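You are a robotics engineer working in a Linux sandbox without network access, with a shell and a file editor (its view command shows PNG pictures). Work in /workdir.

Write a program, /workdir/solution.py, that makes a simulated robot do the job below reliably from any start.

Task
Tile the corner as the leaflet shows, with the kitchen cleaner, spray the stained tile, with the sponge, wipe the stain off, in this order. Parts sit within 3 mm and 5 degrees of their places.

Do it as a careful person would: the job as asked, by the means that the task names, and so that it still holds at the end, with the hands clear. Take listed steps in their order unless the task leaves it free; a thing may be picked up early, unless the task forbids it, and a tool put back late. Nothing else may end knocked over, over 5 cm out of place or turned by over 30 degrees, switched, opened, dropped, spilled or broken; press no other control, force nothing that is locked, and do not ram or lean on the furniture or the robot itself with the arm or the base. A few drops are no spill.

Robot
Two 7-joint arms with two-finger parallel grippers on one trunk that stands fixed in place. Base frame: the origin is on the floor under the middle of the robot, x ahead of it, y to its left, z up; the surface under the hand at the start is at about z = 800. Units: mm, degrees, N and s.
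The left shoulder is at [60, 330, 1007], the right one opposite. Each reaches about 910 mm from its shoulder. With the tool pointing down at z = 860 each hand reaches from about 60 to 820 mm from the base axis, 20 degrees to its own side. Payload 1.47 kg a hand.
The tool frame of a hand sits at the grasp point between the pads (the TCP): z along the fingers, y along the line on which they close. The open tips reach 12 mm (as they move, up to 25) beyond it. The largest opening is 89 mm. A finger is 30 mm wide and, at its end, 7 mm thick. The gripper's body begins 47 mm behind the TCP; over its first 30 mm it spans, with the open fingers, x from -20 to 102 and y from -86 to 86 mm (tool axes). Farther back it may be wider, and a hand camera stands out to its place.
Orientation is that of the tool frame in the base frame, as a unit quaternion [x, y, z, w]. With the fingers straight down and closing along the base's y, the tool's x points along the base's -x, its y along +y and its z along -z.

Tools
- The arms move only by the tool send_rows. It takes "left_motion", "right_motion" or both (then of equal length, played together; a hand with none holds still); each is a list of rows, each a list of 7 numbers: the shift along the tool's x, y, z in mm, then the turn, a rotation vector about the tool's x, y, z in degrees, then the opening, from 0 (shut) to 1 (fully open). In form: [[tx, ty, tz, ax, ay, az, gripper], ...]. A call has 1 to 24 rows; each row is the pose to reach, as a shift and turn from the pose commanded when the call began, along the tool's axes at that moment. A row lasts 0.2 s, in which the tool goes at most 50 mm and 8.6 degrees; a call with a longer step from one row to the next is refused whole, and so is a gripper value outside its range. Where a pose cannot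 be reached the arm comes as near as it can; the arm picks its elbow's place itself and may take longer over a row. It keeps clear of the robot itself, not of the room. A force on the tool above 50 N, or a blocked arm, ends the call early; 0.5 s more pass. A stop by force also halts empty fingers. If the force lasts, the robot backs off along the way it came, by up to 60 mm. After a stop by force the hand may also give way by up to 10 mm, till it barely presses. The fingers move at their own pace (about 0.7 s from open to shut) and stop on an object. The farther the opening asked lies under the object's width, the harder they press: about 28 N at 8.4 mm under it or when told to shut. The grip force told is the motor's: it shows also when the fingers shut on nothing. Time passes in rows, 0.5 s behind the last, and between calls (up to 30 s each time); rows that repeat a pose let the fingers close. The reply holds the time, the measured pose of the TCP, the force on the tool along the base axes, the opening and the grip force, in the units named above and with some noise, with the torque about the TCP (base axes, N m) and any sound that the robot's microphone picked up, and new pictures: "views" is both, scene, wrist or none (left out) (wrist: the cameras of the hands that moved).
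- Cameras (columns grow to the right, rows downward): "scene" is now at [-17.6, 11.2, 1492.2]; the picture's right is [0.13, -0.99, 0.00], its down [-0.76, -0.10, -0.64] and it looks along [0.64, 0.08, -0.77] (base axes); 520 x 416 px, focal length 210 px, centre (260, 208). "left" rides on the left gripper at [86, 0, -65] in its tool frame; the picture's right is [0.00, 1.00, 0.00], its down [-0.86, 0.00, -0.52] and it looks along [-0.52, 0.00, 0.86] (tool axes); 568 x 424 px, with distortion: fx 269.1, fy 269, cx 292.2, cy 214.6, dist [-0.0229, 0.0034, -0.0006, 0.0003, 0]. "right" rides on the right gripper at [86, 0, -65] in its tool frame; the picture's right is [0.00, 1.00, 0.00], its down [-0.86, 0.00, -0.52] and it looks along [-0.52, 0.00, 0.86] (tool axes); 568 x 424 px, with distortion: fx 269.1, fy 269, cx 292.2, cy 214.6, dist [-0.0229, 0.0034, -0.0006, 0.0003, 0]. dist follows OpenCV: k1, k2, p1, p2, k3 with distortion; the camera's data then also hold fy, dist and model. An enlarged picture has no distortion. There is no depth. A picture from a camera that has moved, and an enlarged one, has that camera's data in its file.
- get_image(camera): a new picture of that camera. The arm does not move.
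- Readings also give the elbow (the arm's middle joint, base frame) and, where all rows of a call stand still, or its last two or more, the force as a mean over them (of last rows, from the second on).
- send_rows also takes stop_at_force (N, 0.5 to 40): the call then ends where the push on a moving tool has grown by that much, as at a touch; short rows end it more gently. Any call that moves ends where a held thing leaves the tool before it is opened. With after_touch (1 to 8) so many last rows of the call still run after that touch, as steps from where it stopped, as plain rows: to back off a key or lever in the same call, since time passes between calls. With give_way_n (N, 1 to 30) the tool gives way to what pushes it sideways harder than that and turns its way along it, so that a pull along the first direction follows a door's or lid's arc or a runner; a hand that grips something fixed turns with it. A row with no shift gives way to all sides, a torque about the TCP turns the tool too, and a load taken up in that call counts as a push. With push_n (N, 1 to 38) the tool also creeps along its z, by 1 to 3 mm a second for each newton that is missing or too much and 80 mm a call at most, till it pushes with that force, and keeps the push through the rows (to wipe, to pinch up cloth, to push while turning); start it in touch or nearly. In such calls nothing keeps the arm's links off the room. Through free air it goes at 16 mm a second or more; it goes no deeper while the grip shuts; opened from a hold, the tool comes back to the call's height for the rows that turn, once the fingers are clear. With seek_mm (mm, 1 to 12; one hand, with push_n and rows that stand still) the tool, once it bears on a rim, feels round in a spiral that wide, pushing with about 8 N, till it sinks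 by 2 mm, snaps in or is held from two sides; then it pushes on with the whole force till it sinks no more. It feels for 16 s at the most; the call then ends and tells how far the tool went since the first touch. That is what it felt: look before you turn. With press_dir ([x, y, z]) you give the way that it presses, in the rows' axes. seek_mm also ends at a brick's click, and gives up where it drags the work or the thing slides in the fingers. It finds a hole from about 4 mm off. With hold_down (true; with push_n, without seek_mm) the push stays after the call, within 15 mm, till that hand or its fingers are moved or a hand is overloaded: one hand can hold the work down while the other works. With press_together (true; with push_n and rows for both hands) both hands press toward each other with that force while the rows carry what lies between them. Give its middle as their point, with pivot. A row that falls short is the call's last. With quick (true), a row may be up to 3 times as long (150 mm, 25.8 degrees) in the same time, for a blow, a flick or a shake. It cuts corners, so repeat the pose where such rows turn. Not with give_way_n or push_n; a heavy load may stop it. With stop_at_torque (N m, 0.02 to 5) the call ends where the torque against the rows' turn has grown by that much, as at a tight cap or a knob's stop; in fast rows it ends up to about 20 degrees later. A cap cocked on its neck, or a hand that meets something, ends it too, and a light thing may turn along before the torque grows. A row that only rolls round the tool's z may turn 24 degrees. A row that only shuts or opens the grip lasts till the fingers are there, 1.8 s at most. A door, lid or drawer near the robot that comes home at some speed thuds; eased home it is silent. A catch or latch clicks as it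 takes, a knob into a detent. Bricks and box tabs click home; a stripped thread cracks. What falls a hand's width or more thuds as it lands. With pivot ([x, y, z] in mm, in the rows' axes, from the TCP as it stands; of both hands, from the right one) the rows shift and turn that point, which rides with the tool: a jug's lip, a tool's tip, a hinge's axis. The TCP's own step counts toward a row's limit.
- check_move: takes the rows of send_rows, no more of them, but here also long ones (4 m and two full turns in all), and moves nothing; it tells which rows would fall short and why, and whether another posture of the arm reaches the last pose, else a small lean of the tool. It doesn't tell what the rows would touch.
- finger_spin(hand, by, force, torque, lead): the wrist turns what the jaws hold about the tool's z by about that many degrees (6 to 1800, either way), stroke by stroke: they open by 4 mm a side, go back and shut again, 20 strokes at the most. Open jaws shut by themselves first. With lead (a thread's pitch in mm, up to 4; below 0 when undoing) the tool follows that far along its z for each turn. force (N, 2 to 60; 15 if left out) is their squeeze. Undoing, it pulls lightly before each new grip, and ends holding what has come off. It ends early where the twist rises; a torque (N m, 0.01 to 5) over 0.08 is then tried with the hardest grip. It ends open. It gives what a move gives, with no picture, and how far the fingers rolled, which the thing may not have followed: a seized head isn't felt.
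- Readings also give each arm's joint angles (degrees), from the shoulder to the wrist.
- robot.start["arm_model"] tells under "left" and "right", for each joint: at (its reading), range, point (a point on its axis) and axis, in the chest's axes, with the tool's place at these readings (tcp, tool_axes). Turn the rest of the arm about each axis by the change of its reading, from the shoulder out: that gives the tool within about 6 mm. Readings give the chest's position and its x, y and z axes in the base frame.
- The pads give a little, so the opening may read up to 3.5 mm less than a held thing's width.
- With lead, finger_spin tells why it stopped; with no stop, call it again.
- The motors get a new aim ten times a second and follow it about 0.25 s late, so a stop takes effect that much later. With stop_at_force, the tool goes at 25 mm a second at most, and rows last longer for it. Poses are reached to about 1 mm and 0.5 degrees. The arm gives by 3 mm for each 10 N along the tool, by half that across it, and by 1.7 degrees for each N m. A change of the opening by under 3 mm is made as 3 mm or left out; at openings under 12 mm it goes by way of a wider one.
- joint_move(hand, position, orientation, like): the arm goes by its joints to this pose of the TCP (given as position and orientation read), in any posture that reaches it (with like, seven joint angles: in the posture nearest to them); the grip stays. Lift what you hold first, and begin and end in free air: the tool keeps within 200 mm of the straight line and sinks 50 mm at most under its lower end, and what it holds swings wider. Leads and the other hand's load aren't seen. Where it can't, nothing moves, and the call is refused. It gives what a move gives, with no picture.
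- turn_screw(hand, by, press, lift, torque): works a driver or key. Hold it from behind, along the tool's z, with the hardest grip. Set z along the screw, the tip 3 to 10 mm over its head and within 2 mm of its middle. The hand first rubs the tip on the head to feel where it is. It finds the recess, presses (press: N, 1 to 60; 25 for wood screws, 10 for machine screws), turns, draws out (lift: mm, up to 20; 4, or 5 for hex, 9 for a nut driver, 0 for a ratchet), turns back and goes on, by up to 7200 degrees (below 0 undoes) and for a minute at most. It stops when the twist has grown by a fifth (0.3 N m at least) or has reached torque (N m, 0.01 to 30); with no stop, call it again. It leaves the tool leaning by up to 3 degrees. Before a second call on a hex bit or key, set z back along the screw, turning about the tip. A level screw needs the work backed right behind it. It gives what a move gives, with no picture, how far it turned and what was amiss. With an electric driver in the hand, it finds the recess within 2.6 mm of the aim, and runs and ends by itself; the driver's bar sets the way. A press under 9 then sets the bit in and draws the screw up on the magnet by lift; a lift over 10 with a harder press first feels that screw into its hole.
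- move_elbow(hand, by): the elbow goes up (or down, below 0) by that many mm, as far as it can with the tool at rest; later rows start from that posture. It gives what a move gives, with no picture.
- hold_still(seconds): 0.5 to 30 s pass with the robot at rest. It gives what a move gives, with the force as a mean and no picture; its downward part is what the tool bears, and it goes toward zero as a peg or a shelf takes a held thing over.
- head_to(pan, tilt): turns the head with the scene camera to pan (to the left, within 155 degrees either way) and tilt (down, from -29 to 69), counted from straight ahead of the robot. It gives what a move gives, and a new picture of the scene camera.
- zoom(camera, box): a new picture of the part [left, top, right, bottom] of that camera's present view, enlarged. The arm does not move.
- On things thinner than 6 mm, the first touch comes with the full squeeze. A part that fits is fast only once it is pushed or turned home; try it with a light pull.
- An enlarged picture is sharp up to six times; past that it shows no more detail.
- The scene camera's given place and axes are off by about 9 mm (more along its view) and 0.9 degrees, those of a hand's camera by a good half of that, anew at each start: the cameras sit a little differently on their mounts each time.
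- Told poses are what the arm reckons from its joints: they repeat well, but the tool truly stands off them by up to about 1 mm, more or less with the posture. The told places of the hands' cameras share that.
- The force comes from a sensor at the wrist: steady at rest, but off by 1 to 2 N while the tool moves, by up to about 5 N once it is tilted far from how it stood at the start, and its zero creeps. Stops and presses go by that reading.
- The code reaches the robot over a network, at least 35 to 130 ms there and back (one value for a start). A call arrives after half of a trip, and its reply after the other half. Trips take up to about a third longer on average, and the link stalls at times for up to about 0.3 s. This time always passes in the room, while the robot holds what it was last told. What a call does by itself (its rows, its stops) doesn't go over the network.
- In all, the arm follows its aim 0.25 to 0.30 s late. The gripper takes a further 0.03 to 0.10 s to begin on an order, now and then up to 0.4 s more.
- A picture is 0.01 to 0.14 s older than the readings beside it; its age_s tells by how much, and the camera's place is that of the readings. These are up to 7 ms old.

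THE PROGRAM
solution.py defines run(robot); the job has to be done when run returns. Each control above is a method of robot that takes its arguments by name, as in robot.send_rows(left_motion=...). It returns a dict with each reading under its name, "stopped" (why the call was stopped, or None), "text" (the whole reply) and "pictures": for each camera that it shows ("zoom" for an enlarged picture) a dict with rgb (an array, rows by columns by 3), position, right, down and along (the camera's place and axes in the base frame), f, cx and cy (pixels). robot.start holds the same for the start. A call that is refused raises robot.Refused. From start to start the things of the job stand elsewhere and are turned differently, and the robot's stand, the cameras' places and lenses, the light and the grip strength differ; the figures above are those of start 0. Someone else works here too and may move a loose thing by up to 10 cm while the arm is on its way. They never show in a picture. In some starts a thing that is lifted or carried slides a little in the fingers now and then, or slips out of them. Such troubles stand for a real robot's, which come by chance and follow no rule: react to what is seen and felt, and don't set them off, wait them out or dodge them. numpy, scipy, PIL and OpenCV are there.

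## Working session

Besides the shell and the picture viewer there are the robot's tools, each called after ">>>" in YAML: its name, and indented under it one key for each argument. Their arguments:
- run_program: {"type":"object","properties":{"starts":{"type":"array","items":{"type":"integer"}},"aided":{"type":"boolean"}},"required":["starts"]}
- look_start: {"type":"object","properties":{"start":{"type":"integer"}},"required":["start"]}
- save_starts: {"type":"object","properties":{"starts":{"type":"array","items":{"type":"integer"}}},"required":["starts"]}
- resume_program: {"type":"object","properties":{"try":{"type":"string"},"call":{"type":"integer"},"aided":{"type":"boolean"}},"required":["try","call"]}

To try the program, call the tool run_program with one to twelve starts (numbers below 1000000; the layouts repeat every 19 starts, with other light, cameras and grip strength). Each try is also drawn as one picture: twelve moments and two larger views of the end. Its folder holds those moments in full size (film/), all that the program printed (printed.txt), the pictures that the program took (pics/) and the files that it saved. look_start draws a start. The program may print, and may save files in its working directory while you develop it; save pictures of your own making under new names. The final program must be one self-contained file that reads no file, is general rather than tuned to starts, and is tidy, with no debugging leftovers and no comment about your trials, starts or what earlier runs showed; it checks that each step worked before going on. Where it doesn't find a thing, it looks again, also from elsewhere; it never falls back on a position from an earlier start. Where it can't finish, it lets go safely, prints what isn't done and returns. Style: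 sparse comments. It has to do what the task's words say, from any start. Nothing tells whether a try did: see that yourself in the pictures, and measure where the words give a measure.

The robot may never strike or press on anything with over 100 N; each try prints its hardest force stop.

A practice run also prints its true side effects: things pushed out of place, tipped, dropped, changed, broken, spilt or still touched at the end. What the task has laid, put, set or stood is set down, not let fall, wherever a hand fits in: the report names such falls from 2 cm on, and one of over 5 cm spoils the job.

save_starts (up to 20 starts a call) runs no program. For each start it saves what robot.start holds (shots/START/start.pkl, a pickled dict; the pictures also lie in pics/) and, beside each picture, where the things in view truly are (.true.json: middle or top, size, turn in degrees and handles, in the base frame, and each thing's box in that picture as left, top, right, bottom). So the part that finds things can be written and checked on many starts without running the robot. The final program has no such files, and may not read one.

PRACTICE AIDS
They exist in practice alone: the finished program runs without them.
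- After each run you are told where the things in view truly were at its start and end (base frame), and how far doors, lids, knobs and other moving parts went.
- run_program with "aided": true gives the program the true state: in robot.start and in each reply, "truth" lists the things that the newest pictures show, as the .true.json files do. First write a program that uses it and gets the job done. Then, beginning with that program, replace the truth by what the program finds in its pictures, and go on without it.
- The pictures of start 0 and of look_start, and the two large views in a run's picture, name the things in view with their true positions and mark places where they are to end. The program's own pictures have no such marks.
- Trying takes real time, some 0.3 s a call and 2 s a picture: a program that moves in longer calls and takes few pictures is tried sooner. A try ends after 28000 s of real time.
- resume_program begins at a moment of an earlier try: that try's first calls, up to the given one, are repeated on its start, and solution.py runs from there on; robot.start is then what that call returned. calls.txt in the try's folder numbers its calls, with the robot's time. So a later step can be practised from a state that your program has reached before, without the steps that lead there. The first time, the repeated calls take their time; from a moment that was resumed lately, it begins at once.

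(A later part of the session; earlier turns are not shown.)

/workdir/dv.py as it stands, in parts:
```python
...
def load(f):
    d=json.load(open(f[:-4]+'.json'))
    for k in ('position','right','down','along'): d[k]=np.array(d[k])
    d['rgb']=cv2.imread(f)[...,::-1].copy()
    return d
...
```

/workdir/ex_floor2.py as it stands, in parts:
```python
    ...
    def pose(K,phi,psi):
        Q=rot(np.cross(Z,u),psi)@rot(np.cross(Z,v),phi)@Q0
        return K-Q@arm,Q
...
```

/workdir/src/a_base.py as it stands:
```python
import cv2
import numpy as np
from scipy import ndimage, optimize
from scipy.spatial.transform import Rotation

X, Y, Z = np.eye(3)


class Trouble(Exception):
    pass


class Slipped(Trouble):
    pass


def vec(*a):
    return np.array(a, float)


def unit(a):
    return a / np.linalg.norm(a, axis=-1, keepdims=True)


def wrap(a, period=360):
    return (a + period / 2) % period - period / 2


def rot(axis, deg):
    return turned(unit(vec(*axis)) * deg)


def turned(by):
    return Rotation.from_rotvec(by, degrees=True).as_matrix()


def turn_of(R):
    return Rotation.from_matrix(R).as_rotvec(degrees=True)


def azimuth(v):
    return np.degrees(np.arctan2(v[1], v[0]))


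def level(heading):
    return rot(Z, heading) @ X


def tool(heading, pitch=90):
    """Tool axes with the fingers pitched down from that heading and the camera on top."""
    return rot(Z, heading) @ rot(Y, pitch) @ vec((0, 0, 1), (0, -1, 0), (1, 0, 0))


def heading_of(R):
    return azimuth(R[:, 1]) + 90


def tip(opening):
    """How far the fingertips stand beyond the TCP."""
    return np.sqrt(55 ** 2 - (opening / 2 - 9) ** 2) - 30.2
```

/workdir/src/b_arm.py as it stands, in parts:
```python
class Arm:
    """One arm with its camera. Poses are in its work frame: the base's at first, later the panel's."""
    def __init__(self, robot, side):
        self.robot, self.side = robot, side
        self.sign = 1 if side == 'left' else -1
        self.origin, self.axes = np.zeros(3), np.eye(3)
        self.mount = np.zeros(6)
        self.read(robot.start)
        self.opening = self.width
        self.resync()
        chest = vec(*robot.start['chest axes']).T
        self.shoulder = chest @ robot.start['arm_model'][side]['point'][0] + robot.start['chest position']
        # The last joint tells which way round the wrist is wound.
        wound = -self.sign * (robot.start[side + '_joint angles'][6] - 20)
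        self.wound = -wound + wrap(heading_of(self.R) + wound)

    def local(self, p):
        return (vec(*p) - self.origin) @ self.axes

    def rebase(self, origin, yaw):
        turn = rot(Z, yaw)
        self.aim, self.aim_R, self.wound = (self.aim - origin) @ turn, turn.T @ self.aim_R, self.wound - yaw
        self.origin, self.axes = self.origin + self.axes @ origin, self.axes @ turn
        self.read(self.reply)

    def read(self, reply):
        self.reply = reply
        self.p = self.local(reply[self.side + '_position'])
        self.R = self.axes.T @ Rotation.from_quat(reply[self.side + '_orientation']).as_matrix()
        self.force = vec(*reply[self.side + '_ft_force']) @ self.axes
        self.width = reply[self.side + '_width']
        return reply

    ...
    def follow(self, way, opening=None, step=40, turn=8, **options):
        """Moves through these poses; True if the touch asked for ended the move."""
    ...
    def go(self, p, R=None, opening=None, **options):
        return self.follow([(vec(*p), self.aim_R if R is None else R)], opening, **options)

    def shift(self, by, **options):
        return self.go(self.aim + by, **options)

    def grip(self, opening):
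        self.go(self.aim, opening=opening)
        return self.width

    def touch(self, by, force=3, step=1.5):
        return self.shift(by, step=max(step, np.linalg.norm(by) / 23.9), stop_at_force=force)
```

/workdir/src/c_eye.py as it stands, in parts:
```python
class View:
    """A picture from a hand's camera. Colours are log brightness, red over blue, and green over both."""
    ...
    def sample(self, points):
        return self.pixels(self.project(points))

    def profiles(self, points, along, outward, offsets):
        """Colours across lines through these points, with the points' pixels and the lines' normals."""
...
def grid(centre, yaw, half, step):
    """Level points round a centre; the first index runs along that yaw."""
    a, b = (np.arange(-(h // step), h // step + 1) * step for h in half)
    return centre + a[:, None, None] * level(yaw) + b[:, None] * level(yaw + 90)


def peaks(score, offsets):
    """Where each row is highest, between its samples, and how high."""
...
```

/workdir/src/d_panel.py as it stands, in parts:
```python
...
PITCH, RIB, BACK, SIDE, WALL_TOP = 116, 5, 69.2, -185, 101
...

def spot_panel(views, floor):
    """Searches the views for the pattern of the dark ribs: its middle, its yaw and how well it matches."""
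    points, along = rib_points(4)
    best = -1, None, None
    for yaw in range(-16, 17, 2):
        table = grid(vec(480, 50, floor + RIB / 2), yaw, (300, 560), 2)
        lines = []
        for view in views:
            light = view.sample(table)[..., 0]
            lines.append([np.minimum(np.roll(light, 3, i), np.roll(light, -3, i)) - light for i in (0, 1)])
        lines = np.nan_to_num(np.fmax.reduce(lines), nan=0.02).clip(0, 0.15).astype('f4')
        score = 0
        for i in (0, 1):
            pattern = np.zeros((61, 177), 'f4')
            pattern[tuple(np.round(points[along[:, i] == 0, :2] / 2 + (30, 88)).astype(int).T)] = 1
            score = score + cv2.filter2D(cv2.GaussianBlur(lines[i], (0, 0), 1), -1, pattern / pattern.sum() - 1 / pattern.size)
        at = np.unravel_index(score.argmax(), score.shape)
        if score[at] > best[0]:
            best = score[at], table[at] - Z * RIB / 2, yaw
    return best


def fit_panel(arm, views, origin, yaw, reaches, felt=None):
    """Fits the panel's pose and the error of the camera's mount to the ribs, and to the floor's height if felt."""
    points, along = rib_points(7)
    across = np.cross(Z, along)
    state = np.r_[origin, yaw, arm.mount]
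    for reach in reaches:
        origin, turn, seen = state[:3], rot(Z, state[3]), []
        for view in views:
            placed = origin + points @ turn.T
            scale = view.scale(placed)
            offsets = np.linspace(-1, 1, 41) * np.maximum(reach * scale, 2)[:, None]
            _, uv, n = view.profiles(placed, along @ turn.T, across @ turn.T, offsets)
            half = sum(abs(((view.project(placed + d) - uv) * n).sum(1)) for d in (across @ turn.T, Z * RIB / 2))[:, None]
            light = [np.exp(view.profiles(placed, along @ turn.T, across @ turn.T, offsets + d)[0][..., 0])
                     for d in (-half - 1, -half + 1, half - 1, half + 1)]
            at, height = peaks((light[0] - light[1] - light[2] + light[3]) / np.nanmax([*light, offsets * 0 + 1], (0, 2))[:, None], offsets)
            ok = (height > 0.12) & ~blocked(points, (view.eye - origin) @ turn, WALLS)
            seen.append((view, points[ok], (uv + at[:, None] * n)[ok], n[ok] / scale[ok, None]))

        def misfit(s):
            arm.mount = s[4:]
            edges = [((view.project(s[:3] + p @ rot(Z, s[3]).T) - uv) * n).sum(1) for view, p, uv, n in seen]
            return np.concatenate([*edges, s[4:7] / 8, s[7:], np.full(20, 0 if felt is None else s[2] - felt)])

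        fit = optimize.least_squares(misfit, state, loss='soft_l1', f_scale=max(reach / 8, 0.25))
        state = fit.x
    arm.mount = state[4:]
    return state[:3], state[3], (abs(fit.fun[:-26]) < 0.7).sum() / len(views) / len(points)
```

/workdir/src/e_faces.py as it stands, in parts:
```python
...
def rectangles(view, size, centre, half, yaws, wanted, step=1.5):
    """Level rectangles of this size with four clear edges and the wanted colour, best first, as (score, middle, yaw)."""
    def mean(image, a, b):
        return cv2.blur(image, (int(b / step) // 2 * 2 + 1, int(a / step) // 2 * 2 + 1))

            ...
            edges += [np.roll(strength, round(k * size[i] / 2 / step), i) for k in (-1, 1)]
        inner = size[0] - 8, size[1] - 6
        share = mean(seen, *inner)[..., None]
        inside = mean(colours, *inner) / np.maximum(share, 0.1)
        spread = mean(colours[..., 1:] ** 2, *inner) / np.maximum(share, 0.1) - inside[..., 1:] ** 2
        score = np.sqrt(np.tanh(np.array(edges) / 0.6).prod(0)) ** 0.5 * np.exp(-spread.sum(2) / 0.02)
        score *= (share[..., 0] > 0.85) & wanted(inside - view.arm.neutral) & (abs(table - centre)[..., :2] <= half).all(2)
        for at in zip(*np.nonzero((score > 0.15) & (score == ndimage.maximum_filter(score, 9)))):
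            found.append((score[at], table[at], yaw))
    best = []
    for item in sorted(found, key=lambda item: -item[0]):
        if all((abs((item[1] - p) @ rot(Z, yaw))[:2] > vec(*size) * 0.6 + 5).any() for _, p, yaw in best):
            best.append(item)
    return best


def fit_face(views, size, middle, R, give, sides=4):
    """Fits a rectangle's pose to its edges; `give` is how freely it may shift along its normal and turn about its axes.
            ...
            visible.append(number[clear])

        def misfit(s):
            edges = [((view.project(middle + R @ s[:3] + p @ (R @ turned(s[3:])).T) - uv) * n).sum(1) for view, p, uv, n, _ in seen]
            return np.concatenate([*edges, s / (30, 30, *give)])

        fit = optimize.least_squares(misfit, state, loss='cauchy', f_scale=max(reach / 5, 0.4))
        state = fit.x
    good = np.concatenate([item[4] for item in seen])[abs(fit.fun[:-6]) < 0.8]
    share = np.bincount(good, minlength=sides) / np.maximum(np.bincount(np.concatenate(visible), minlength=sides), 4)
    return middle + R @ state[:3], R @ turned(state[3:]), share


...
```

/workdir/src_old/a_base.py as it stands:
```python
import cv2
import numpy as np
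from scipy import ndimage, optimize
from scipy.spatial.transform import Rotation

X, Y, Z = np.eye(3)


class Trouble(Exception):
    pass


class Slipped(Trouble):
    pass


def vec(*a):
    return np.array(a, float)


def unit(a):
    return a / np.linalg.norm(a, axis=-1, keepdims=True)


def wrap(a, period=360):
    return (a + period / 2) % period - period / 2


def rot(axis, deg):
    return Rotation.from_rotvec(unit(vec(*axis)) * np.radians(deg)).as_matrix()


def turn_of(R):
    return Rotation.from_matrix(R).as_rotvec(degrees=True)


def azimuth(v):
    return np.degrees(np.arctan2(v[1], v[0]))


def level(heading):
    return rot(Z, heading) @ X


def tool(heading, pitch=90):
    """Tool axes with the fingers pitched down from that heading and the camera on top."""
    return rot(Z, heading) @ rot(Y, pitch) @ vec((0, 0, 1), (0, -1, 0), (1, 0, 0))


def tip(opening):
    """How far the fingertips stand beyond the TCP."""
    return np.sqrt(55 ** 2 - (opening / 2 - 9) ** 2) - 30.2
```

View /workdir/v/a.png

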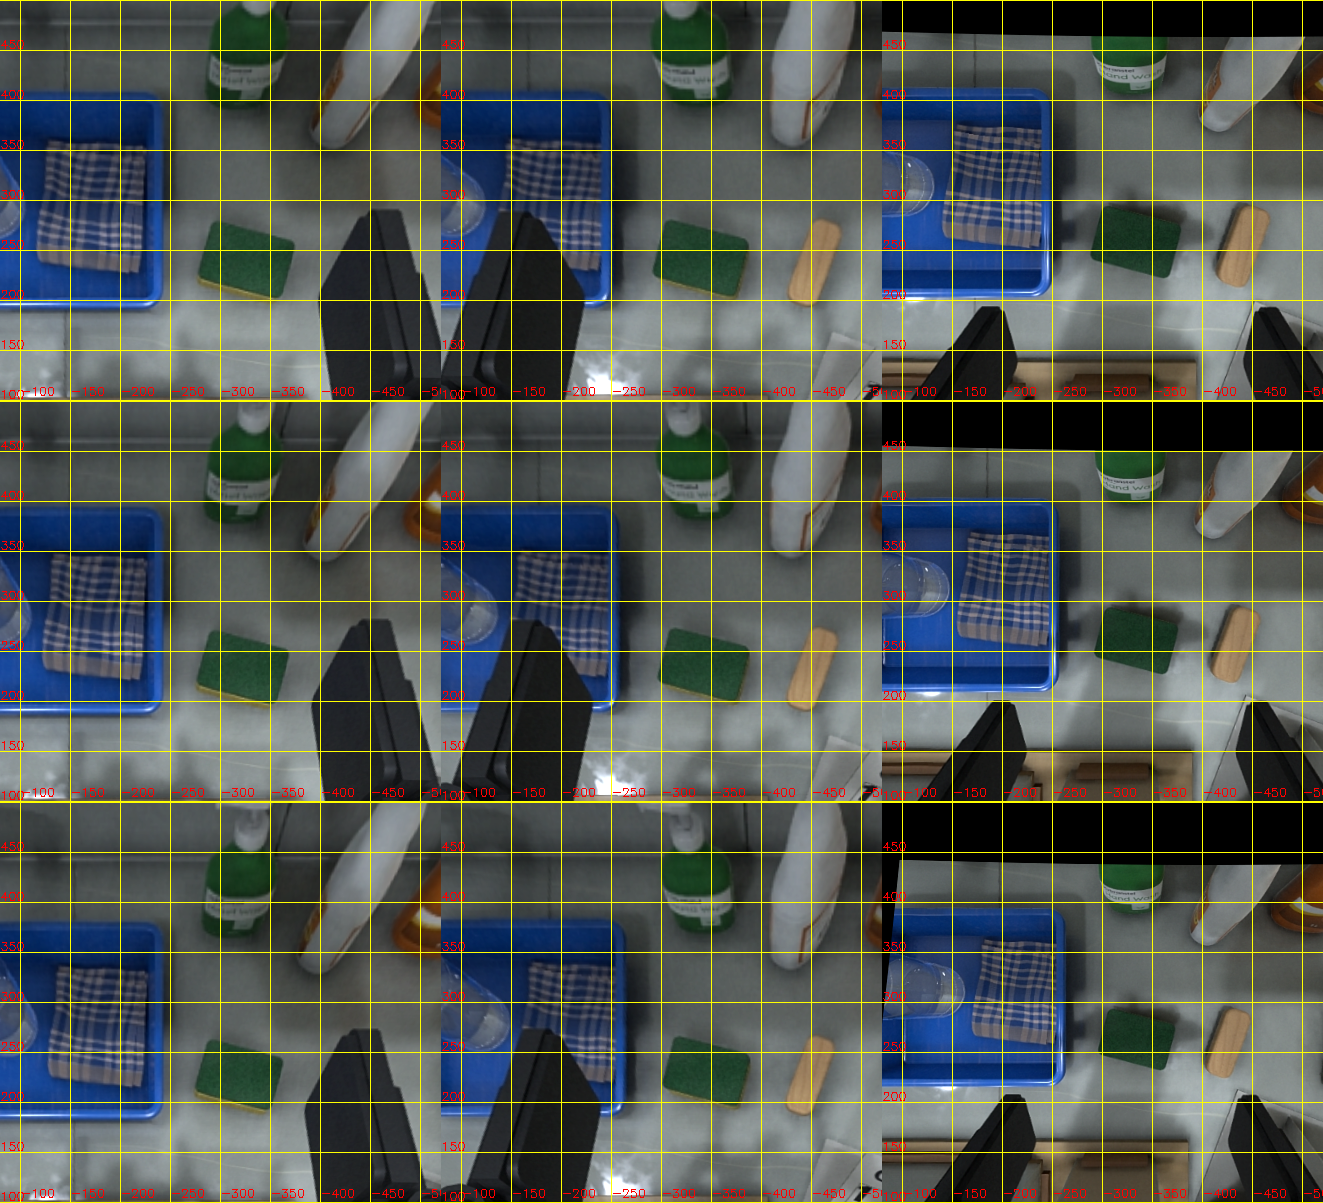

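```bash
cd /workdir && python3 - <<'E'
s=open('src/b_arm.py').read()
s=s.replace("self.mount = np.zeros(6)\n","self.mount, self.neutral = np.zeros(6), np.zeros(3)\n")
s=s[:s.index('    def shift(')]+'''    def shift(self, by, **options):
        return self.go(self.aim + by, **options)

    def hop(self, p, R, opening=None, height=165):
        """Up, across and down to a pose."""
        if self.aim[2] < height - 30:
            self.go((*self.aim[:2], height))
        self.go((*p[:2], max(p[2], height)), R, opening)
        if p[2] < height:
            self.go(p, step=30)

    def park(self):
        spot = self.local((300, 450 * self.sign, 1200))
        if np.linalg.norm(self.p - spot) > 20:
            self.hop(spot, tool(-90 * self.sign), 89, spot[2] - 60)

    def grip(self, opening):
        self.go(self.aim, opening=opening)
        return self.width

    def touch(self, goal, R=None, force=3.5, step=1, **options):
        """Goes toward a pose till it touches something."""
        step = max(step, np.linalg.norm(goal - self.aim) / 23.9)
        return self.go(goal, R, step=step, stop_at_force=force, **options)

    def feel(self, way, expected, beyond=3, **options):
        """Touches something about `expected` mm along that way; a stop well short of it is tried again."""
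        start = self.aim
        for _ in range(3):
            touched = self.touch(start + way * (expected + beyond), **options)
            if not touched or (self.p - start) @ way > expected - 1.5:
                break
        return touched

    def probe(self, point, R, above=9, beyond=4):
        """The height at which the lowest corner of the shut fingers meets something about this point, or None."""
        corner = R @ vec(*(-np.sign(R[2, :2].round(2)) * (15, 7)), tip(0))
        self.go(point - corner + Z * above, R, 0, step=20)
        if not self.feel(-Z, above, beyond):
            return None
        height = self.p[2] + corner[2]
        self.shift(Z * above, step=10)
        return height

    def look(self):
        return View(self, self.robot.get_image(camera=self.side)['pictures'][self.side])


def gaze(target, R, distance):
    """The pose from which a hand's camera has this target in the middle of its picture."""
    return target - R @ (vec(86, 0, -65) + vec(-0.52, 0, 0.86) * distance), R


'''
open('src/b_arm.py','w').write(s)
s=open('src/d_panel.py').read()
s=s.replace("def spot_panel(views, floor):\n    \"\"\"Searches the views for the pattern of the dark ribs: its middle, its yaw and how well it matches.\"\"\"","def spot_panel(view, centre, half):\n    \"\"\"Searches the view for the pattern of the dark ribs: how well it matches, its middle and its yaw.\"\"\"")
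s=s.replace('''        table = grid(vec(480, 50, floor + RIB / 2), yaw, (300, 560), 2)
        lines = []
        for view in views:
            light = view.sample(table)[..., 0]
            lines.append([np.minimum(np.roll(light, 3, i), np.roll(light, -3, i)) - light for i in (0, 1)])
        lines = np.nan_to_num(np.fmax.reduce(lines), nan=0.02).clip(0, 0.15).astype('f4')
        score = 0
        for i in (0, 1):
''','''        table = grid(centre, yaw, half, 2)
        light, score = view.sample(table)[..., 0], 0
        for i in (0, 1):
            lines = np.nan_to_num(np.minimum(np.roll(light, 3, i), np.roll(light, -3, i)) - light, nan=0.02).clip(0, 0.15)
''').replace("cv2.GaussianBlur(lines[i],","cv2.GaussianBlur(lines,").replace("table[at] - Z * RIB / 2, yaw","table[at], yaw")
s=s.replace("reaches, felt=None):","reaches):").replace(" to the ribs, and to the floor's height if felt."," to the ribs; also tells the share of them found.").replace(", np.full(20, 0 if felt is None else s[2] - felt)","").replace("fit.fun[:-26]","fit.fun[:-6]")
s=s.replace("            _, uv, n = view.profiles(placed, along @ turn.T, across @ turn.T, offsets)\n","            line = placed, along @ turn.T, across @ turn.T\n            _, uv, n = view.profiles(*line, offsets)\n")
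s=s.replace('''            light = [np.exp(view.profiles(placed, along @ turn.T, across @ turn.T, offsets + d)[0][..., 0])
                     for d in (-half - 1, -half + 1, half - 1, half + 1)]
            at, height = peaks((light[0] - light[1] - light[2] + light[3]) / np.nanmax([*light, offsets * 0 + 1], (0, 2))[:, None], offsets)
''','''            light = np.exp([view.profiles(*line, offsets + d)[0][..., 0] for d in (-half - 1, -half + 1, half - 1, half + 1)])
            at, height = peaks((light[0] - light[1] - light[2] + light[3]) / np.fmax.reduce(light, (0, 2))[:, None], offsets)
''')
s+='''def register(arm, origin, yaw):
    """Looks at the empty panel from several sides and, if it is there, makes it the arm's work frame."""
    views, share = [], 0
    for heading, pitch, distance, side in ((180, 90, 300, 40), (180, 75, 240, 130), (165, 75, 240, -70),
                                           (90, 90, 240, -10), (90, 65, 240, 80), (20, 60, 240, 110)):
        arm.go(*gaze(origin + level(yaw + 90) * side * arm.sign, tool(yaw - heading * arm.sign, pitch), distance), 89)
        views.append(arm.look())
        if len(views) == 1:
            _, origin, yaw = spot_panel(views[0], origin, (120, 240))
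        origin, yaw, share = fit_panel(arm, views, origin, yaw, (12, 6, 3))
        if share < 0.4:
            arm.mount = np.zeros(6)
            return False
    origin, yaw, _ = fit_panel(arm, views, origin, yaw, (2, 1.5))
    arm.neutral = np.nanmedian(views[0].sample(grid(origin, yaw, (50, 160), 4)), (0, 1))
    arm.rebase(origin, yaw)
    return True


def find_panel(arm, first=None):
    if first and register(arm, *first):
        return
    for x, y in ((400, 100), (400, -80), (400, 220), (520, 60), (300, 60)):
        arm.hop((x, y, 1150), tool(-170 * arm.sign, 85), 89, 1150)
        score, origin, yaw = spot_panel(arm.look(), vec(x + 50, y, 835), (300, 450))
        if score > 0.05 and register(arm, origin, yaw):
            return
    raise Trouble('the corner panel was not found')


'''
open('src/d_panel.py','w').write(s)
E
cat > src/m_floor.py <<'E'
WHITE, GREY = (113, 55), (113, 35.7)
TILE, SUPPLY, DEPTH = 10, -6, 9.5


@dataclass
class Cell:
    """A floor cell. Its tile is fed, tipped by `roll`, into the corner that lies toward `along` and `across`."""
    hand: str
    size: tuple
    middle: np.ndarray
    along: np.ndarray
    across: np.ndarray
    heading: float
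    roll: float

    def tipped(self, pitch):
        return leaning(self.along, pitch) @ leaning(self.across, self.roll) @ tool(self.heading)


CELLS = [Cell('right', WHITE, -Y * 145, X, Y, 180, 25), Cell('right', WHITE, -Y * 87, X, Y, 180, 8),
         Cell('left', WHITE, Y * 87, X, Y, -180, 7), Cell('left', WHITE, Y * 145, X, Y, -180, 8),
         Cell('left', GREY, X * PITCH / 3, Y, -X, -90, 26), Cell('left', GREY, X * 0, Y, -X, -90, 12),
         Cell('right', GREY, -X * PITCH / 3, Y, -X, 90, 12)]


def in_a_cell(p, yaw):
    return any(np.linalg.norm((p - cell.middle)[:2]) < 16 and abs(wrap(yaw - azimuth(cell.along), 180)) < 13 for cell in CELLS)


def loose_tiles(view, size, centre, half, step):
    """Tiles of this size that lie outside the cells, as (middle of the top, yaw), the clearest first."""
    found = sorted(((*item, kind) for kind in (WHITE, GREY)
                    for item in rectangles(view, kind, centre, half, range(0, 180, 6), glazed, step)), key=lambda item: -item[0])
    tiles = []
    for i, (score, p, yaw, kind) in enumerate(found):
        rival = any(np.linalg.norm(p - other[1]) < 30 for other in found[:i])
        if kind == size and score > 0.45 and not rival and not in_a_cell(p, yaw):
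            p, R, share = fit_face([view], size, p, rot(Z, yaw), (10, 0.1, 0.1, 30))
            if share.mean() > 0.6 and -25 < p[2] < 30:
                tiles.append((p, azimuth(R[:, 0])))
    return tiles


def tile_guesses(arm, size, near):
    """Where tiles of this size seem to lie: near where one was lost, else over the board, the arm's own end first."""
    if near is not None:
        arm.hop(*gaze(vec(*near[:2], SUPPLY), tool(-90 * arm.sign, 70), 270), 89)
        yield from loose_tiles(arm.look(), size, vec(*near[:2], TILE), (110, 110), 1.5)
    for x, y, heading in ((-70, 210, 90), (-90, 0, 120), (-50, 260, 30), (-90, -100, 90)):
        centre = vec(x, y * arm.sign, SUPPLY)
        arm.hop(*gaze(centre, tool(-heading * arm.sign, 62), 340), 89)
        tiles = loose_tiles(arm.look(), size, centre, (170, 230), 2)
        yield from sorted(tiles, key=lambda tile: -tile[0][1] * arm.sign)


def tile_hold(arm, p, yaw):
    """The hand's axes for a tile: the way round that suits the wrist, and leaning away from the rack."""
    middle = azimuth(p - arm.local(arm.shoulder)) - 65 * arm.sign
    return leaning(-X, 4 * (p[1] < SIDE - 50)) @ tool(middle + wrap(yaw - middle, 180))


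def sight_tile(arm, size, p, yaw):
    """Hovers over a supposed tile till it lies right under the hand; None if there is none."""
    for _ in range(4):
        arm.hop(p + Z * 112, tile_hold(arm, p, yaw), size[1] + 16)
        view = arm.look()
        tiles = loose_tiles(view, size, p, (100, 100), 1.5)
        if not tiles:
            return None
        old, (p, yaw) = p, min(tiles, key=lambda tile: np.linalg.norm(tile[0] - p))
        if np.linalg.norm((p - old)[:2]) < 15:
            return view, p, yaw
    return None


def pick_tile(arm, size, near):
    """Takes a tile by its long sides; returns where the middle of its top is in the tool's axes."""
    for guess in tile_guesses(arm, size, near):
        sighting = sight_tile(arm, size, *guess)
        if sighting is None:
            continue
        view, p, yaw = sighting
        R = tile_hold(arm, p, yaw)
        top = arm.probe(p, R, beyond=7)
        if top is None or abs(top - p[2]) > 7:
            continue
        p, face, _ = fit_face([view], size, vec(*p[:2], top - 0.4), rot(Z, yaw), (0.01, 0.1, 0.1, 30))
        R, hold = tile_hold(arm, p, azimuth(face[:, 0])), Z * (tip(size[1]) - DEPTH)
        arm.go(p - R @ (hold + Z * (DEPTH + 5)), R, size[1] + 6)
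        if arm.touch(p - R @ hold, force=8, step=3):
            arm.shift(Z * 30)
            continue
        if abs(arm.grip(0) - size[1]) < 3.5:
            return hold
        arm.grip(size[1] + 8)
    raise Trouble('no floor tile for the next cell could be taken')


def lay_tile(arm, cell, hold):
    """Dips a corner of the tile into its cell, feels for the two ribs there and lets it down."""
    (length, width), u, v = cell.size, cell.along, cell.across
    flat, R = tool(cell.heading), cell.tipped(5.5)
    corner = hold + flat.T @ (u * length / 2 + v * width / 2 - Z * TILE)
    p = cell.middle + u * (length / 2 - 3) + v * (width / 2 - 2 - 3.5 * np.tan(np.radians(cell.roll))) + Z * 1.5 - R @ corner
    clear = v * 60 * (cell.roll > 15)
    start, held = arm.aim, arm.aim_R
    arm.follow([(start - held[:, 2] * 25, held), (vec(*(start - held[:, 2] * 80)[:2], 80), held),
                (vec(min(start[0], -30), max(start[1], -120), 80), held), (vec(*(p + clear)[:2], 80), flat),
                (p + clear * 0.3 + Z * 24, R), (p + Z * 14, R)], step=35)
    arm.go(p + Z * 9, step=5)
    if arm.feel(-Z, 9, 1, force=3):
        arm.shift(Z * 0.4)
    arm.feel(u, 3.5, force=3, step=0.6)
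    arm.feel(v, 2.5, 4, force=3, step=0.6)
    arm.grip(width + 4)
    arm.shift(-arm.R[:, 2] * 25, step=10)


def seat_tile(arm, cell):
    """Feels whether the tile lies flat in its cell, and drags it off a rib that it rests on."""
    R = cell.tipped(-5)
    u, v = cell.along * 40, cell.across * cell.size[1] * 0.3
    for _ in range(4):
        heights = [arm.probe(cell.middle + Z * TILE + d, R) for d in (-u - v, u + v)]
        if None in heights:
            return False
        if max(heights) < TILE + 2:
            return True
        heights += [arm.probe(cell.middle + Z * TILE + d, R) for d in (-u + v, u - v)]
        if None in heights or max(heights) > TILE + 13:
            return False
        a, b, c, d = heights
        downhill = unit(cell.along * (a - b + c - d) / 0.7 + cell.across * (a - b - c + d) / 0.6 + 0.3 * (cell.along + cell.across))
        arm.probe(cell.middle + Z * np.mean(heights) - downhill * 7, R, above=4)
        arm.feel(-Z, 4)
        arm.shift(downhill * 14, step=1.5, push_n=6, press_dir=(arm.aim_R.T @ -Z).tolist())
        arm.shift(Z * 12, step=10)
    return False


def tile_floor(arm, cell):
    near = None
    for _ in range(5):
        try:
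            lay_tile(arm, cell, pick_tile(arm, cell.size, near))
        except Slipped:
            near = arm.p
            continue
        seated = seat_tile(arm, cell)
        arm.go(arm.aim - arm.aim_R[:, 2] * 90, step=30)
        if seated:
            return
        near = cell.middle
    raise Trouble('a floor tile would not go into its cell')


E
python3 - <<'E'
s=open('/workdir/src/a_base.py').read()
s=s.replace("import cv2\n","from dataclasses import dataclass\n\nimport cv2\n").replace("def tool(heading",'''def leaning(toward, deg):
    return rot(np.cross(Z, toward), deg)


def tool(heading''')
open('/workdir/src/a_base.py','w').write(s)
E
cat > src/dbg.py <<'E'
import pickle as _pk, time as _tm
np.set_printoptions(precision=1,suppress=True,linewidth=190)
LOG=[]; TRUTH=[[]]
def _look(self):
    rep=self.robot.get_image(camera=self.side); TRUTH[0]=rep.get('truth') or []
    LOG.append(dict(side=self.side,pic=rep['pictures'][self.side],p=self.p,R=self.R,width=self.width,origin=self.origin,axes=self.axes,mount=self.mount,neutral=self.neutral,truth=rep.get('truth'),tag=TAG[-1],clock=self.reply['clock']))
    return View(self,rep['pictures'][self.side])
Arm.look=_look
TAG=['']
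def _fmt(r):
    if isinstance(r,(tuple,list)): return '('+' '.join(_fmt(x) for x in r)+')'
    if isinstance(r,np.ndarray): return str(r) if r.ndim==1 else 'R'
    if isinstance(r,(float,np.floating)): return f'{r:.2f}'
    return str(r) if isinstance(r,(int,bool,str,np.bool_,type(None))) else type(r).__name__
def _trace(name,owner=None,show=None):
    f=getattr(owner,name) if owner else globals().get(name)
    if f is None: return
    def g(*a,**k):
        TAG.append(name)
        try: r=f(*a,**k)
        except Exception as e:
            A=a[0]; print(' '*len(TAG)+name,'RAISED',repr(e),*([A.p,'q',np.round(A.reply[A.side+'_joint angles']).astype(int).tolist(),A.reply['clock']] if isinstance(A,Arm) else [])); raise
        finally: TAG.pop()
        print(' '*len(TAG)+name,show(r,*a,**k) if show else _fmt(r)); return r
    setattr(owner,name,g) if owner else globals().__setitem__(name,g)
def tr(A,name,near):
    ts=[t for t in A.robot.get_image(camera=A.side).get('truth') or [] if name in t['name']]
    if ts:
        t=min(ts,key=lambda t:np.linalg.norm(A.local(t['centre'])-near)); return f"TRUE {A.local(t['centre'])-near} {t.get('yaw')} {t.get('tilt')} {t.get('foot_top_z')}"
def qs(A): return 'q'+str(np.round(A.reply[A.side+'_joint angles']).astype(int).tolist()).replace(' ','')+f" t{A.reply['clock']}"
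_feel=Arm.feel
def _f(self,way,expected,*a,**k):
    s=self.aim; r=_feel(self,way,expected,*a,**k)
    if TAG[-1]!='probe': print(' '*len(TAG)+f' feel {bool(r)} {(self.p-s)@way-expected:.1f}',end='')
    return r
Arm.feel=_f
_trace('probe',Arm,lambda r,A,p,*a,**k:f'{_fmt(r)} for {p}')
_trace('register',None,lambda r,A,*a:f'{r} {A.side} {A.origin} {azimuth(A.axes[:,0]):.2f} {A.mount} {qs(A)}')
_trace('spot_panel'); _trace('loose_tiles'); _trace('pick_tile',None,lambda r,A,*a:f'{A.p} w {A.width} {qs(A)}')
_trace('lay_tile',None,lambda r,A,*a:qs(A)); _trace('seat_tile'); _trace('tile_floor',None,lambda r,A,c:f'{c.middle} ======')
for _n in 'spot_standing stain spot_sponge spot_cleaner'.split(): _trace(_n)
def prep(robot):
    if 'arm_model' not in robot.start:
        s=_pk.load(open('/workdir/shots/10/start.pkl','rb'))
        for k in ('arm_model','chest axes','chest position'): robot.start[k]=s[k]
E
cat > mk.sh <<'E'
#!/bin/bash
# experiment build: all parts + debug hooks + ex.py;  "final" builds the clean file
if [ "$1" = final ]; then cat src/[a-z]_*.py > solution.py; else cat src/[a-y]_*.py src/dbg.py ex.py > solution.py; fi
python3 -m py_compile solution.py && wc -l solution.py
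E
cp ex.py ex_gather.py; cat > ex.py <<'E'
def run(robot):
  try:
    R=Arm(robot,'right'); L=Arm(robot,'left'); A=dict(left=L,right=R)
    R.park(); print(qs(R)); find_panel(L); L.park(); find_panel(R,(L.origin,azimuth(L.axes[:,0])))
    for cell in CELLS:
        (L if cell.hand=='right' else R).park(); tile_floor(A[cell.hand],cell)
  finally:
    _pk.dump(LOG,open('log.pkl','wb'))
E
./mk.sh
```

```text
787 solution.py
```

>>> run_program:
  starts: [32]
  aided: true

```text
start 32: the program crashed; ended at 305 s after 209 calls; force stops 1, the hardest at 50 N; side effects: tile panel is still touched; picture: runs/031_start32/film.png
truly, at the start (base frame, mm): white floor tile middle [285.0, 235.0, 824.0], turned 0.0 degrees; white floor tile middle [258.0, 105.0, 824.0], turned -90.0 degrees; white floor tile middle [258.0, -189.0, 824.0], turned -90.0 degrees; white floor tile middle [258.0, -336.0, 824.0], turned -90.0 degrees; grey floor tile middle [432.0, 215.0, 824.0], turned 0.0 degrees; grey floor tile middle [432.0, 285.0, 824.0], turned 0.0 degrees; grey floor tile middle [258.0, -42.0, 824.0], turned -90.0 degrees; skirting tile middle [479.0, -336.0, 863.0], turned -90.0 degrees; stained tile middle [335.0, -336.0, 863.0], turned -90.0 degrees; skirting tile middle [383.0, -336.0, 863.0], turned -90.0 degrees; skirting tile middle [431.0, -336.0, 863.0], turned -90.0 degrees; kitchen cleaner middle [768.0, -386.0, 935.0], turned -79.0 degrees; sponge middle [623.0, -355.0, 816.0]; tiling leaflet middle [419.0, -675.0, 933.0], turned -110.0 degrees; corner panel middle [406.0, -40.0, 873.0], turned -90.0 degrees; nail brush middle [650.0, -490.0, 817.0], turned -20.0 degrees
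truly, at the end (base frame, mm): white floor tile middle [285.0, 235.0, 824.0], turned 0.0 degrees; white floor tile middle [258.0, 105.0, 824.0], turned -90.0 degrees; white floor tile middle [347.0, -167.0, 850.0], turned -2.0 degrees; white floor tile middle [401.0, -180.0, 840.0], turned 0.0 degrees; grey floor tile middle [432.0, 215.0, 824.0], turned 0.0 degrees; grey floor tile middle [432.0, 285.0, 824.0], turned 0.0 degrees; grey floor tile middle [258.0, -42.0, 824.0], turned -90.0 degrees; stained tile middle [335.0, -336.0, 863.0], turned -90.0 degrees; skirting tile middle [383.0, -336.0, 863.0], turned -90.0 degrees; skirting tile middle [431.0, -336.0, 863.0], turned -90.0 degrees; kitchen cleaner middle [768.0, -386.0, 935.0], turned -79.0 degrees; sponge middle [623.0, -355.0, 816.0]; tiling board middle [355.0, -60.0, 816.0], turned -90.0 degrees; corner panel middle [407.0, -41.0, 873.0], turned -90.0 degrees; plastic tray middle [710.0, -140.0, 826.0], turned -90.0 degrees; blue-topped spray bottle middle [721.0, -81.0, 911.0], turned -97.0 degrees
truly, parts that move: blue nozzle turns from 0 (shut) to 90 (open) degrees: 0 at the start, 0 to 0 on the way, 0 at the end; blue trigger turns from 0 (shut) to 30 (open) degrees: -0 at the start, -0 to -0 on the way, -0 at the end; kitchen cleaner trigger turns from 0 (shut) to 20 (open) degrees: -0 at the start, -0 to -0 on the way, -0 at the end; left double base unit door turns from 0 (shut) to 108 (open) degrees: 0 at the start, 0 to 0 on the way, 0 at the end
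133.    18.5] -2.34) ([  30.1 -118.4    5.2] 90.92))
   loose_tiles (([ -53.  -132.8   19. ] -2.28))
    probe RAISED Trouble('the right arm was stopped in row 4 (right hand): the force on the tool passed its limit at 50 N (the readings are from after the stop); the commanded pose is now the measured one') [ -54.5 -132.8   61.6] q [35, -22, -5, 151, -3, 52, -145] 304.5
   pick_tile RAISED Trouble('the right arm was stopped in row 4 (right hand): the force on the tool passed its limit at 50 N (the readings are from after the stop); the commanded pose is now the measured one') [ -54.5 -132.8   61.6] q [35, -22, -5, 151, -3, 52, -145] 304.5
  tile_floor RAISED Trouble('the right arm was stopped in row 4 (right hand): the force on the tool passed its limit at 50 N (the readings are from after the stop); the commanded pose is now the measured one') [ -54.5 -132.8   61.6] q [35, -22, -5, 151, -3, 52, -145] 304.5
Traceback (most recent call last):
  File "solution.py", line 785, in run
    (L if cell.hand=='right' else R).park(); tile_floor(A[cell.hand],cell)
                                             ~~~~~~~~~~^^^^^^^^^^^^^^^^^^^
  File "solution.py", line 754, in g
    try: r=f(*a,**k)
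           ~^^^^^^^^
  File "solution.py", line 723, in tile_floor
    lay_tile(arm, cell, pick_tile(arm, cell.size, near))
                        ~~~~~~~~~^^^^^^^^^^^^^^^^^^^^^^
  File "solution.py", line 754, in g
    try: r=f(*a,**k)
           ~^^^^^^^^
  File "solution.py", line 662, in pick_tile
    top = arm.probe(p, R, beyond=7)
  File "solution.py", line 754, in g
    try: r=f(*a,**k)
           ~^^^^^^^^
  File "solution.py", line 193, in probe
    self.go(point - corner + Z * above, R, 0, step=20)
    ~~~~~~~^^^^^^^^^^^^^^^^^^^^^^^^^^^^^^^^^^^^^^^^^^^
  File "solution.py", line 154, in go
    return self.follow([(vec(*p), self.aim_R if R is None else R)], opening, **options)
           ~~~~~~~~~~~^^^^^^^^^^^^^^^^^^^^^^^^^^^^^^^^^^^^^^^^^^^^^^^^^^^^^^^^^^^^^^^^^
  File "solution.py", line 148, in follow
    raise Trouble(f'the {self.side} arm was {stopped}')
<run_path>.Trouble: the right arm was stopped in row 4 (right hand): the force on the tool passed its limit at 50 N (the readings are from after the stop); the commanded pose is now the measured one
```

```bash
cd /workdir && ls && cat mk.sh && wc -l src/*.py && cat src/a_base.py src/b_arm.py
```

```text
__pycache__
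c10.npy
cal.pkl
dv.py
ex.py
ex_bottle0.py
ex_bottle1.py
ex_floor.py
ex_floor2.py
ex_gather.py
ex_skirt.py
geo.py
geo2.py
kin.py
lay.py
lib0.py
lib1.py
lib2.py
mk.sh
mont.py
off.py
pics
runs
shots
solution.py
src
src_old
start0
t.py
v
#!/bin/bash
# experiment build: all parts + debug hooks + ex.py;  "final" builds the clean file
if [ "$1" = final ]; then cat src/[a-z]_*.py > solution.py; else cat src/[a-y]_*.py src/dbg.py ex.py > solution.py; fi
python3 -m py_compile solution.py && wc -l solution.py
   66 src/a_base.py
  142 src/b_arm.py
   83 src/c_eye.py
   95 src/d_panel.py
   45 src/dbg.py
   81 src/e_faces.py
  111 src/f_things.py
  156 src/m_floor.py
  779 total
from dataclasses import dataclass

import cv2
import numpy as np
from scipy import ndimage, optimize
from scipy.spatial.transform import Rotation

X, Y, Z = np.eye(3)


class Trouble(Exception):
    pass


class Slipped(Trouble):
    pass


def vec(*a):
    return np.array(a, float)


def unit(a):
    return a / np.linalg.norm(a, axis=-1, keepdims=True)


def wrap(a, period=360):
    return (a + period / 2) % period - period / 2


def rot(axis, deg):
    return turned(unit(vec(*axis)) * deg)


def turned(by):
    return Rotation.from_rotvec(by, degrees=True).as_matrix()


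def turn_of(R):
    return Rotation.from_matrix(R).as_rotvec(degrees=True)


def azimuth(v):
    return np.degrees(np.arctan2(v[1], v[0]))


def level(heading):
    return rot(Z, heading) @ X


def leaning(toward, deg):
    return rot(np.cross(Z, toward), deg)


def tool(heading, pitch=90):
    """Tool axes with the fingers pitched down from that heading and the camera on top."""
    return rot(Z, heading) @ rot(Y, pitch) @ vec((0, 0, 1), (0, -1, 0), (1, 0, 0))


def heading_of(R):
    return azimuth(R[:, 1]) + 90


def tip(opening):
    """How far the fingertips stand beyond the TCP."""
    return np.sqrt(55 ** 2 - (opening / 2 - 9) ** 2) - 30.2


class Arm:
    """One arm with its camera. Poses are in its work frame: the base's at first, later the panel's."""

    def __init__(self, robot, side):
        self.robot, self.side = robot, side
        self.sign = 1 if side == 'left' else -1
        self.origin, self.axes = np.zeros(3), np.eye(3)
        self.mount, self.neutral = np.zeros(6), np.zeros(3)
        self.read(robot.start)
        self.opening = self.width
        self.resync()
        chest = vec(*robot.start['chest axes']).T
        self.shoulder = chest @ robot.start['arm_model'][side]['point'][0] + robot.start['chest position']
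        # The last joint tells which way round the wrist is wound.
        wound = -self.sign * (robot.start[side + '_joint angles'][6] - 20)
        self.wound = -wound + wrap(heading_of(self.R) + wound)

    def local(self, p):
        return (vec(*p) - self.origin) @ self.axes

    def rebase(self, origin, yaw):
        turn = rot(Z, yaw)
        self.aim, self.aim_R, self.wound = (self.aim - origin) @ turn, turn.T @ self.aim_R, self.wound - yaw
        self.origin, self.axes = self.origin + self.axes @ origin, self.axes @ turn
        self.read(self.reply)

    def read(self, reply):
        self.reply = reply
        self.p = self.local(reply[self.side + '_position'])
        self.R = self.axes.T @ Rotation.from_quat(reply[self.side + '_orientation']).as_matrix()
        self.force = vec(*reply[self.side + '_ft_force']) @ self.axes
        self.width = reply[self.side + '_width']
        return reply

    def resync(self):
        self.aim, self.aim_R = self.p.copy(), self.R.copy()

    def spare(self, p, R):
        """How many mm of reach the arm has left at this pose."""
        hand = R[:, 2]
        flange = p - 150 * hand - self.local(self.shoulder)
        wrist = flange - 97 * hand - 76 * unit(flange - hand * (flange @ hand))
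        return 649 - np.linalg.norm(wrist)

    def rows(self, way, step, turn):
        """Short steps through these poses, turning the way that keeps the wrist within its range."""
        rows, p, R = [], self.aim, self.aim_R
        h0 = self.wound + wrap(heading_of(R) - self.wound)
        for goal, G in way:
            near = h0 if np.linalg.norm(turn_of(R.T @ G)) < 30 else -50 * self.sign
            h1 = near + wrap(heading_of(G) - near)
            lean = rot(Z, -h0) @ R
            rest = turn_of(lean.T @ rot(Z, -h1) @ G)
            n = np.ceil(max(np.linalg.norm(goal - p) / step, (abs(h1 - h0) + np.linalg.norm(rest)) / turn, 1))
            for t in np.arange(1, n + 1) / n:
                h = h0 + (h1 - h0) * t
                rows.append((p + (goal - p) * t, rot(Z, h) @ lean @ turned(rest * t), h))
            p, R, h0 = goal, G, h1
        return rows

    def follow(self, way, opening=None, step=40, turn=8, **options):
        """Moves through these poses; True if the touch asked for ended the move."""
        if opening is not None:
            self.opening = opening
        rows = self.rows(way, step, turn)
        for i in range(0, len(rows), 24):
            part = rows[i:i + 24]
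            motion = [[*(self.aim_R.T @ (p - self.aim)).tolist(), *turn_of(self.aim_R.T @ R).tolist(),
                       min(float(self.opening) / 89, 1.0)] for p, R, _ in part]
            stopped = self.read(self.robot.send_rows(**{self.side + '_motion': motion}, views='none', **options))['stopped']
            self.aim, self.aim_R, self.wound = part[-1]
            short = np.linalg.norm(self.p - self.aim) > 6 or np.linalg.norm(turn_of(self.R.T @ self.aim_R)) > 4
            if stopped or short or 'push_n' in options:
                self.resync()
            if stopped and 'as much as was asked' in stopped:
                return True
            if stopped and 'left the tool' in stopped:
                raise Slipped(f'the {self.side} hand lost what it held')
            if stopped:
                raise Trouble(f'the {self.side} arm was {stopped}')
            if short and 'push_n' not in options:
                raise Trouble(f'the {self.side} arm could not reach its goal')
        return False

    def go(self, p, R=None, opening=None, **options):
        return self.follow([(vec(*p), self.aim_R if R is None else R)], opening, **options)

    def shift(self, by, **options):
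        return self.go(self.aim + by, **options)

    def hop(self, p, R, opening=None, height=165):
        """Up, across and down to a pose."""
        if self.aim[2] < height - 30:
            self.go((*self.aim[:2], height))
        self.go((*p[:2], max(p[2], height)), R, opening)
        if p[2] < height:
            self.go(p, step=30)

    def park(self):
        spot = self.local((300, 450 * self.sign, 1200))
        if np.linalg.norm(self.p - spot) > 20:
            self.hop(spot, tool(-90 * self.sign), 89, spot[2] - 60)

    def grip(self, opening):
        self.go(self.aim, opening=opening)
        return self.width

    def touch(self, goal, R=None, force=3.5, step=1, **options):
        """Goes toward a pose till it touches something."""
        step = max(step, np.linalg.norm(goal - self.aim) / 23.9)
        return self.go(goal, R, step=step, stop_at_force=force, **options)

    def feel(self, way, expected, beyond=3, **options):
        """Touches something about `expected` mm along that way; a stop well short of it is tried again."""
        start = self.aim
        for _ in range(3):
            touched = self.touch(start + way * (expected + beyond), **options)
            if not touched or (self.p - start) @ way > expected - 1.5:
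                break
        return touched

    def probe(self, point, R, above=9, beyond=4):
        """The height at which the lowest corner of the shut fingers meets something about this point, or None."""
        corner = R @ vec(*(-np.sign(R[2, :2].round(2)) * (15, 7)), tip(0))
        self.go(point - corner + Z * above, R, 0, step=20)
        if not self.feel(-Z, above, beyond):
            return None
        height = self.p[2] + corner[2]
        self.shift(Z * above, step=10)
        return height

    def look(self):
        return View(self, self.robot.get_image(camera=self.side)['pictures'][self.side])


def gaze(target, R, distance):
    """The pose from which a hand's camera has this target in the middle of its picture."""
    return target - R @ (vec(86, 0, -65) + vec(-0.52, 0, 0.86) * distance), R
```

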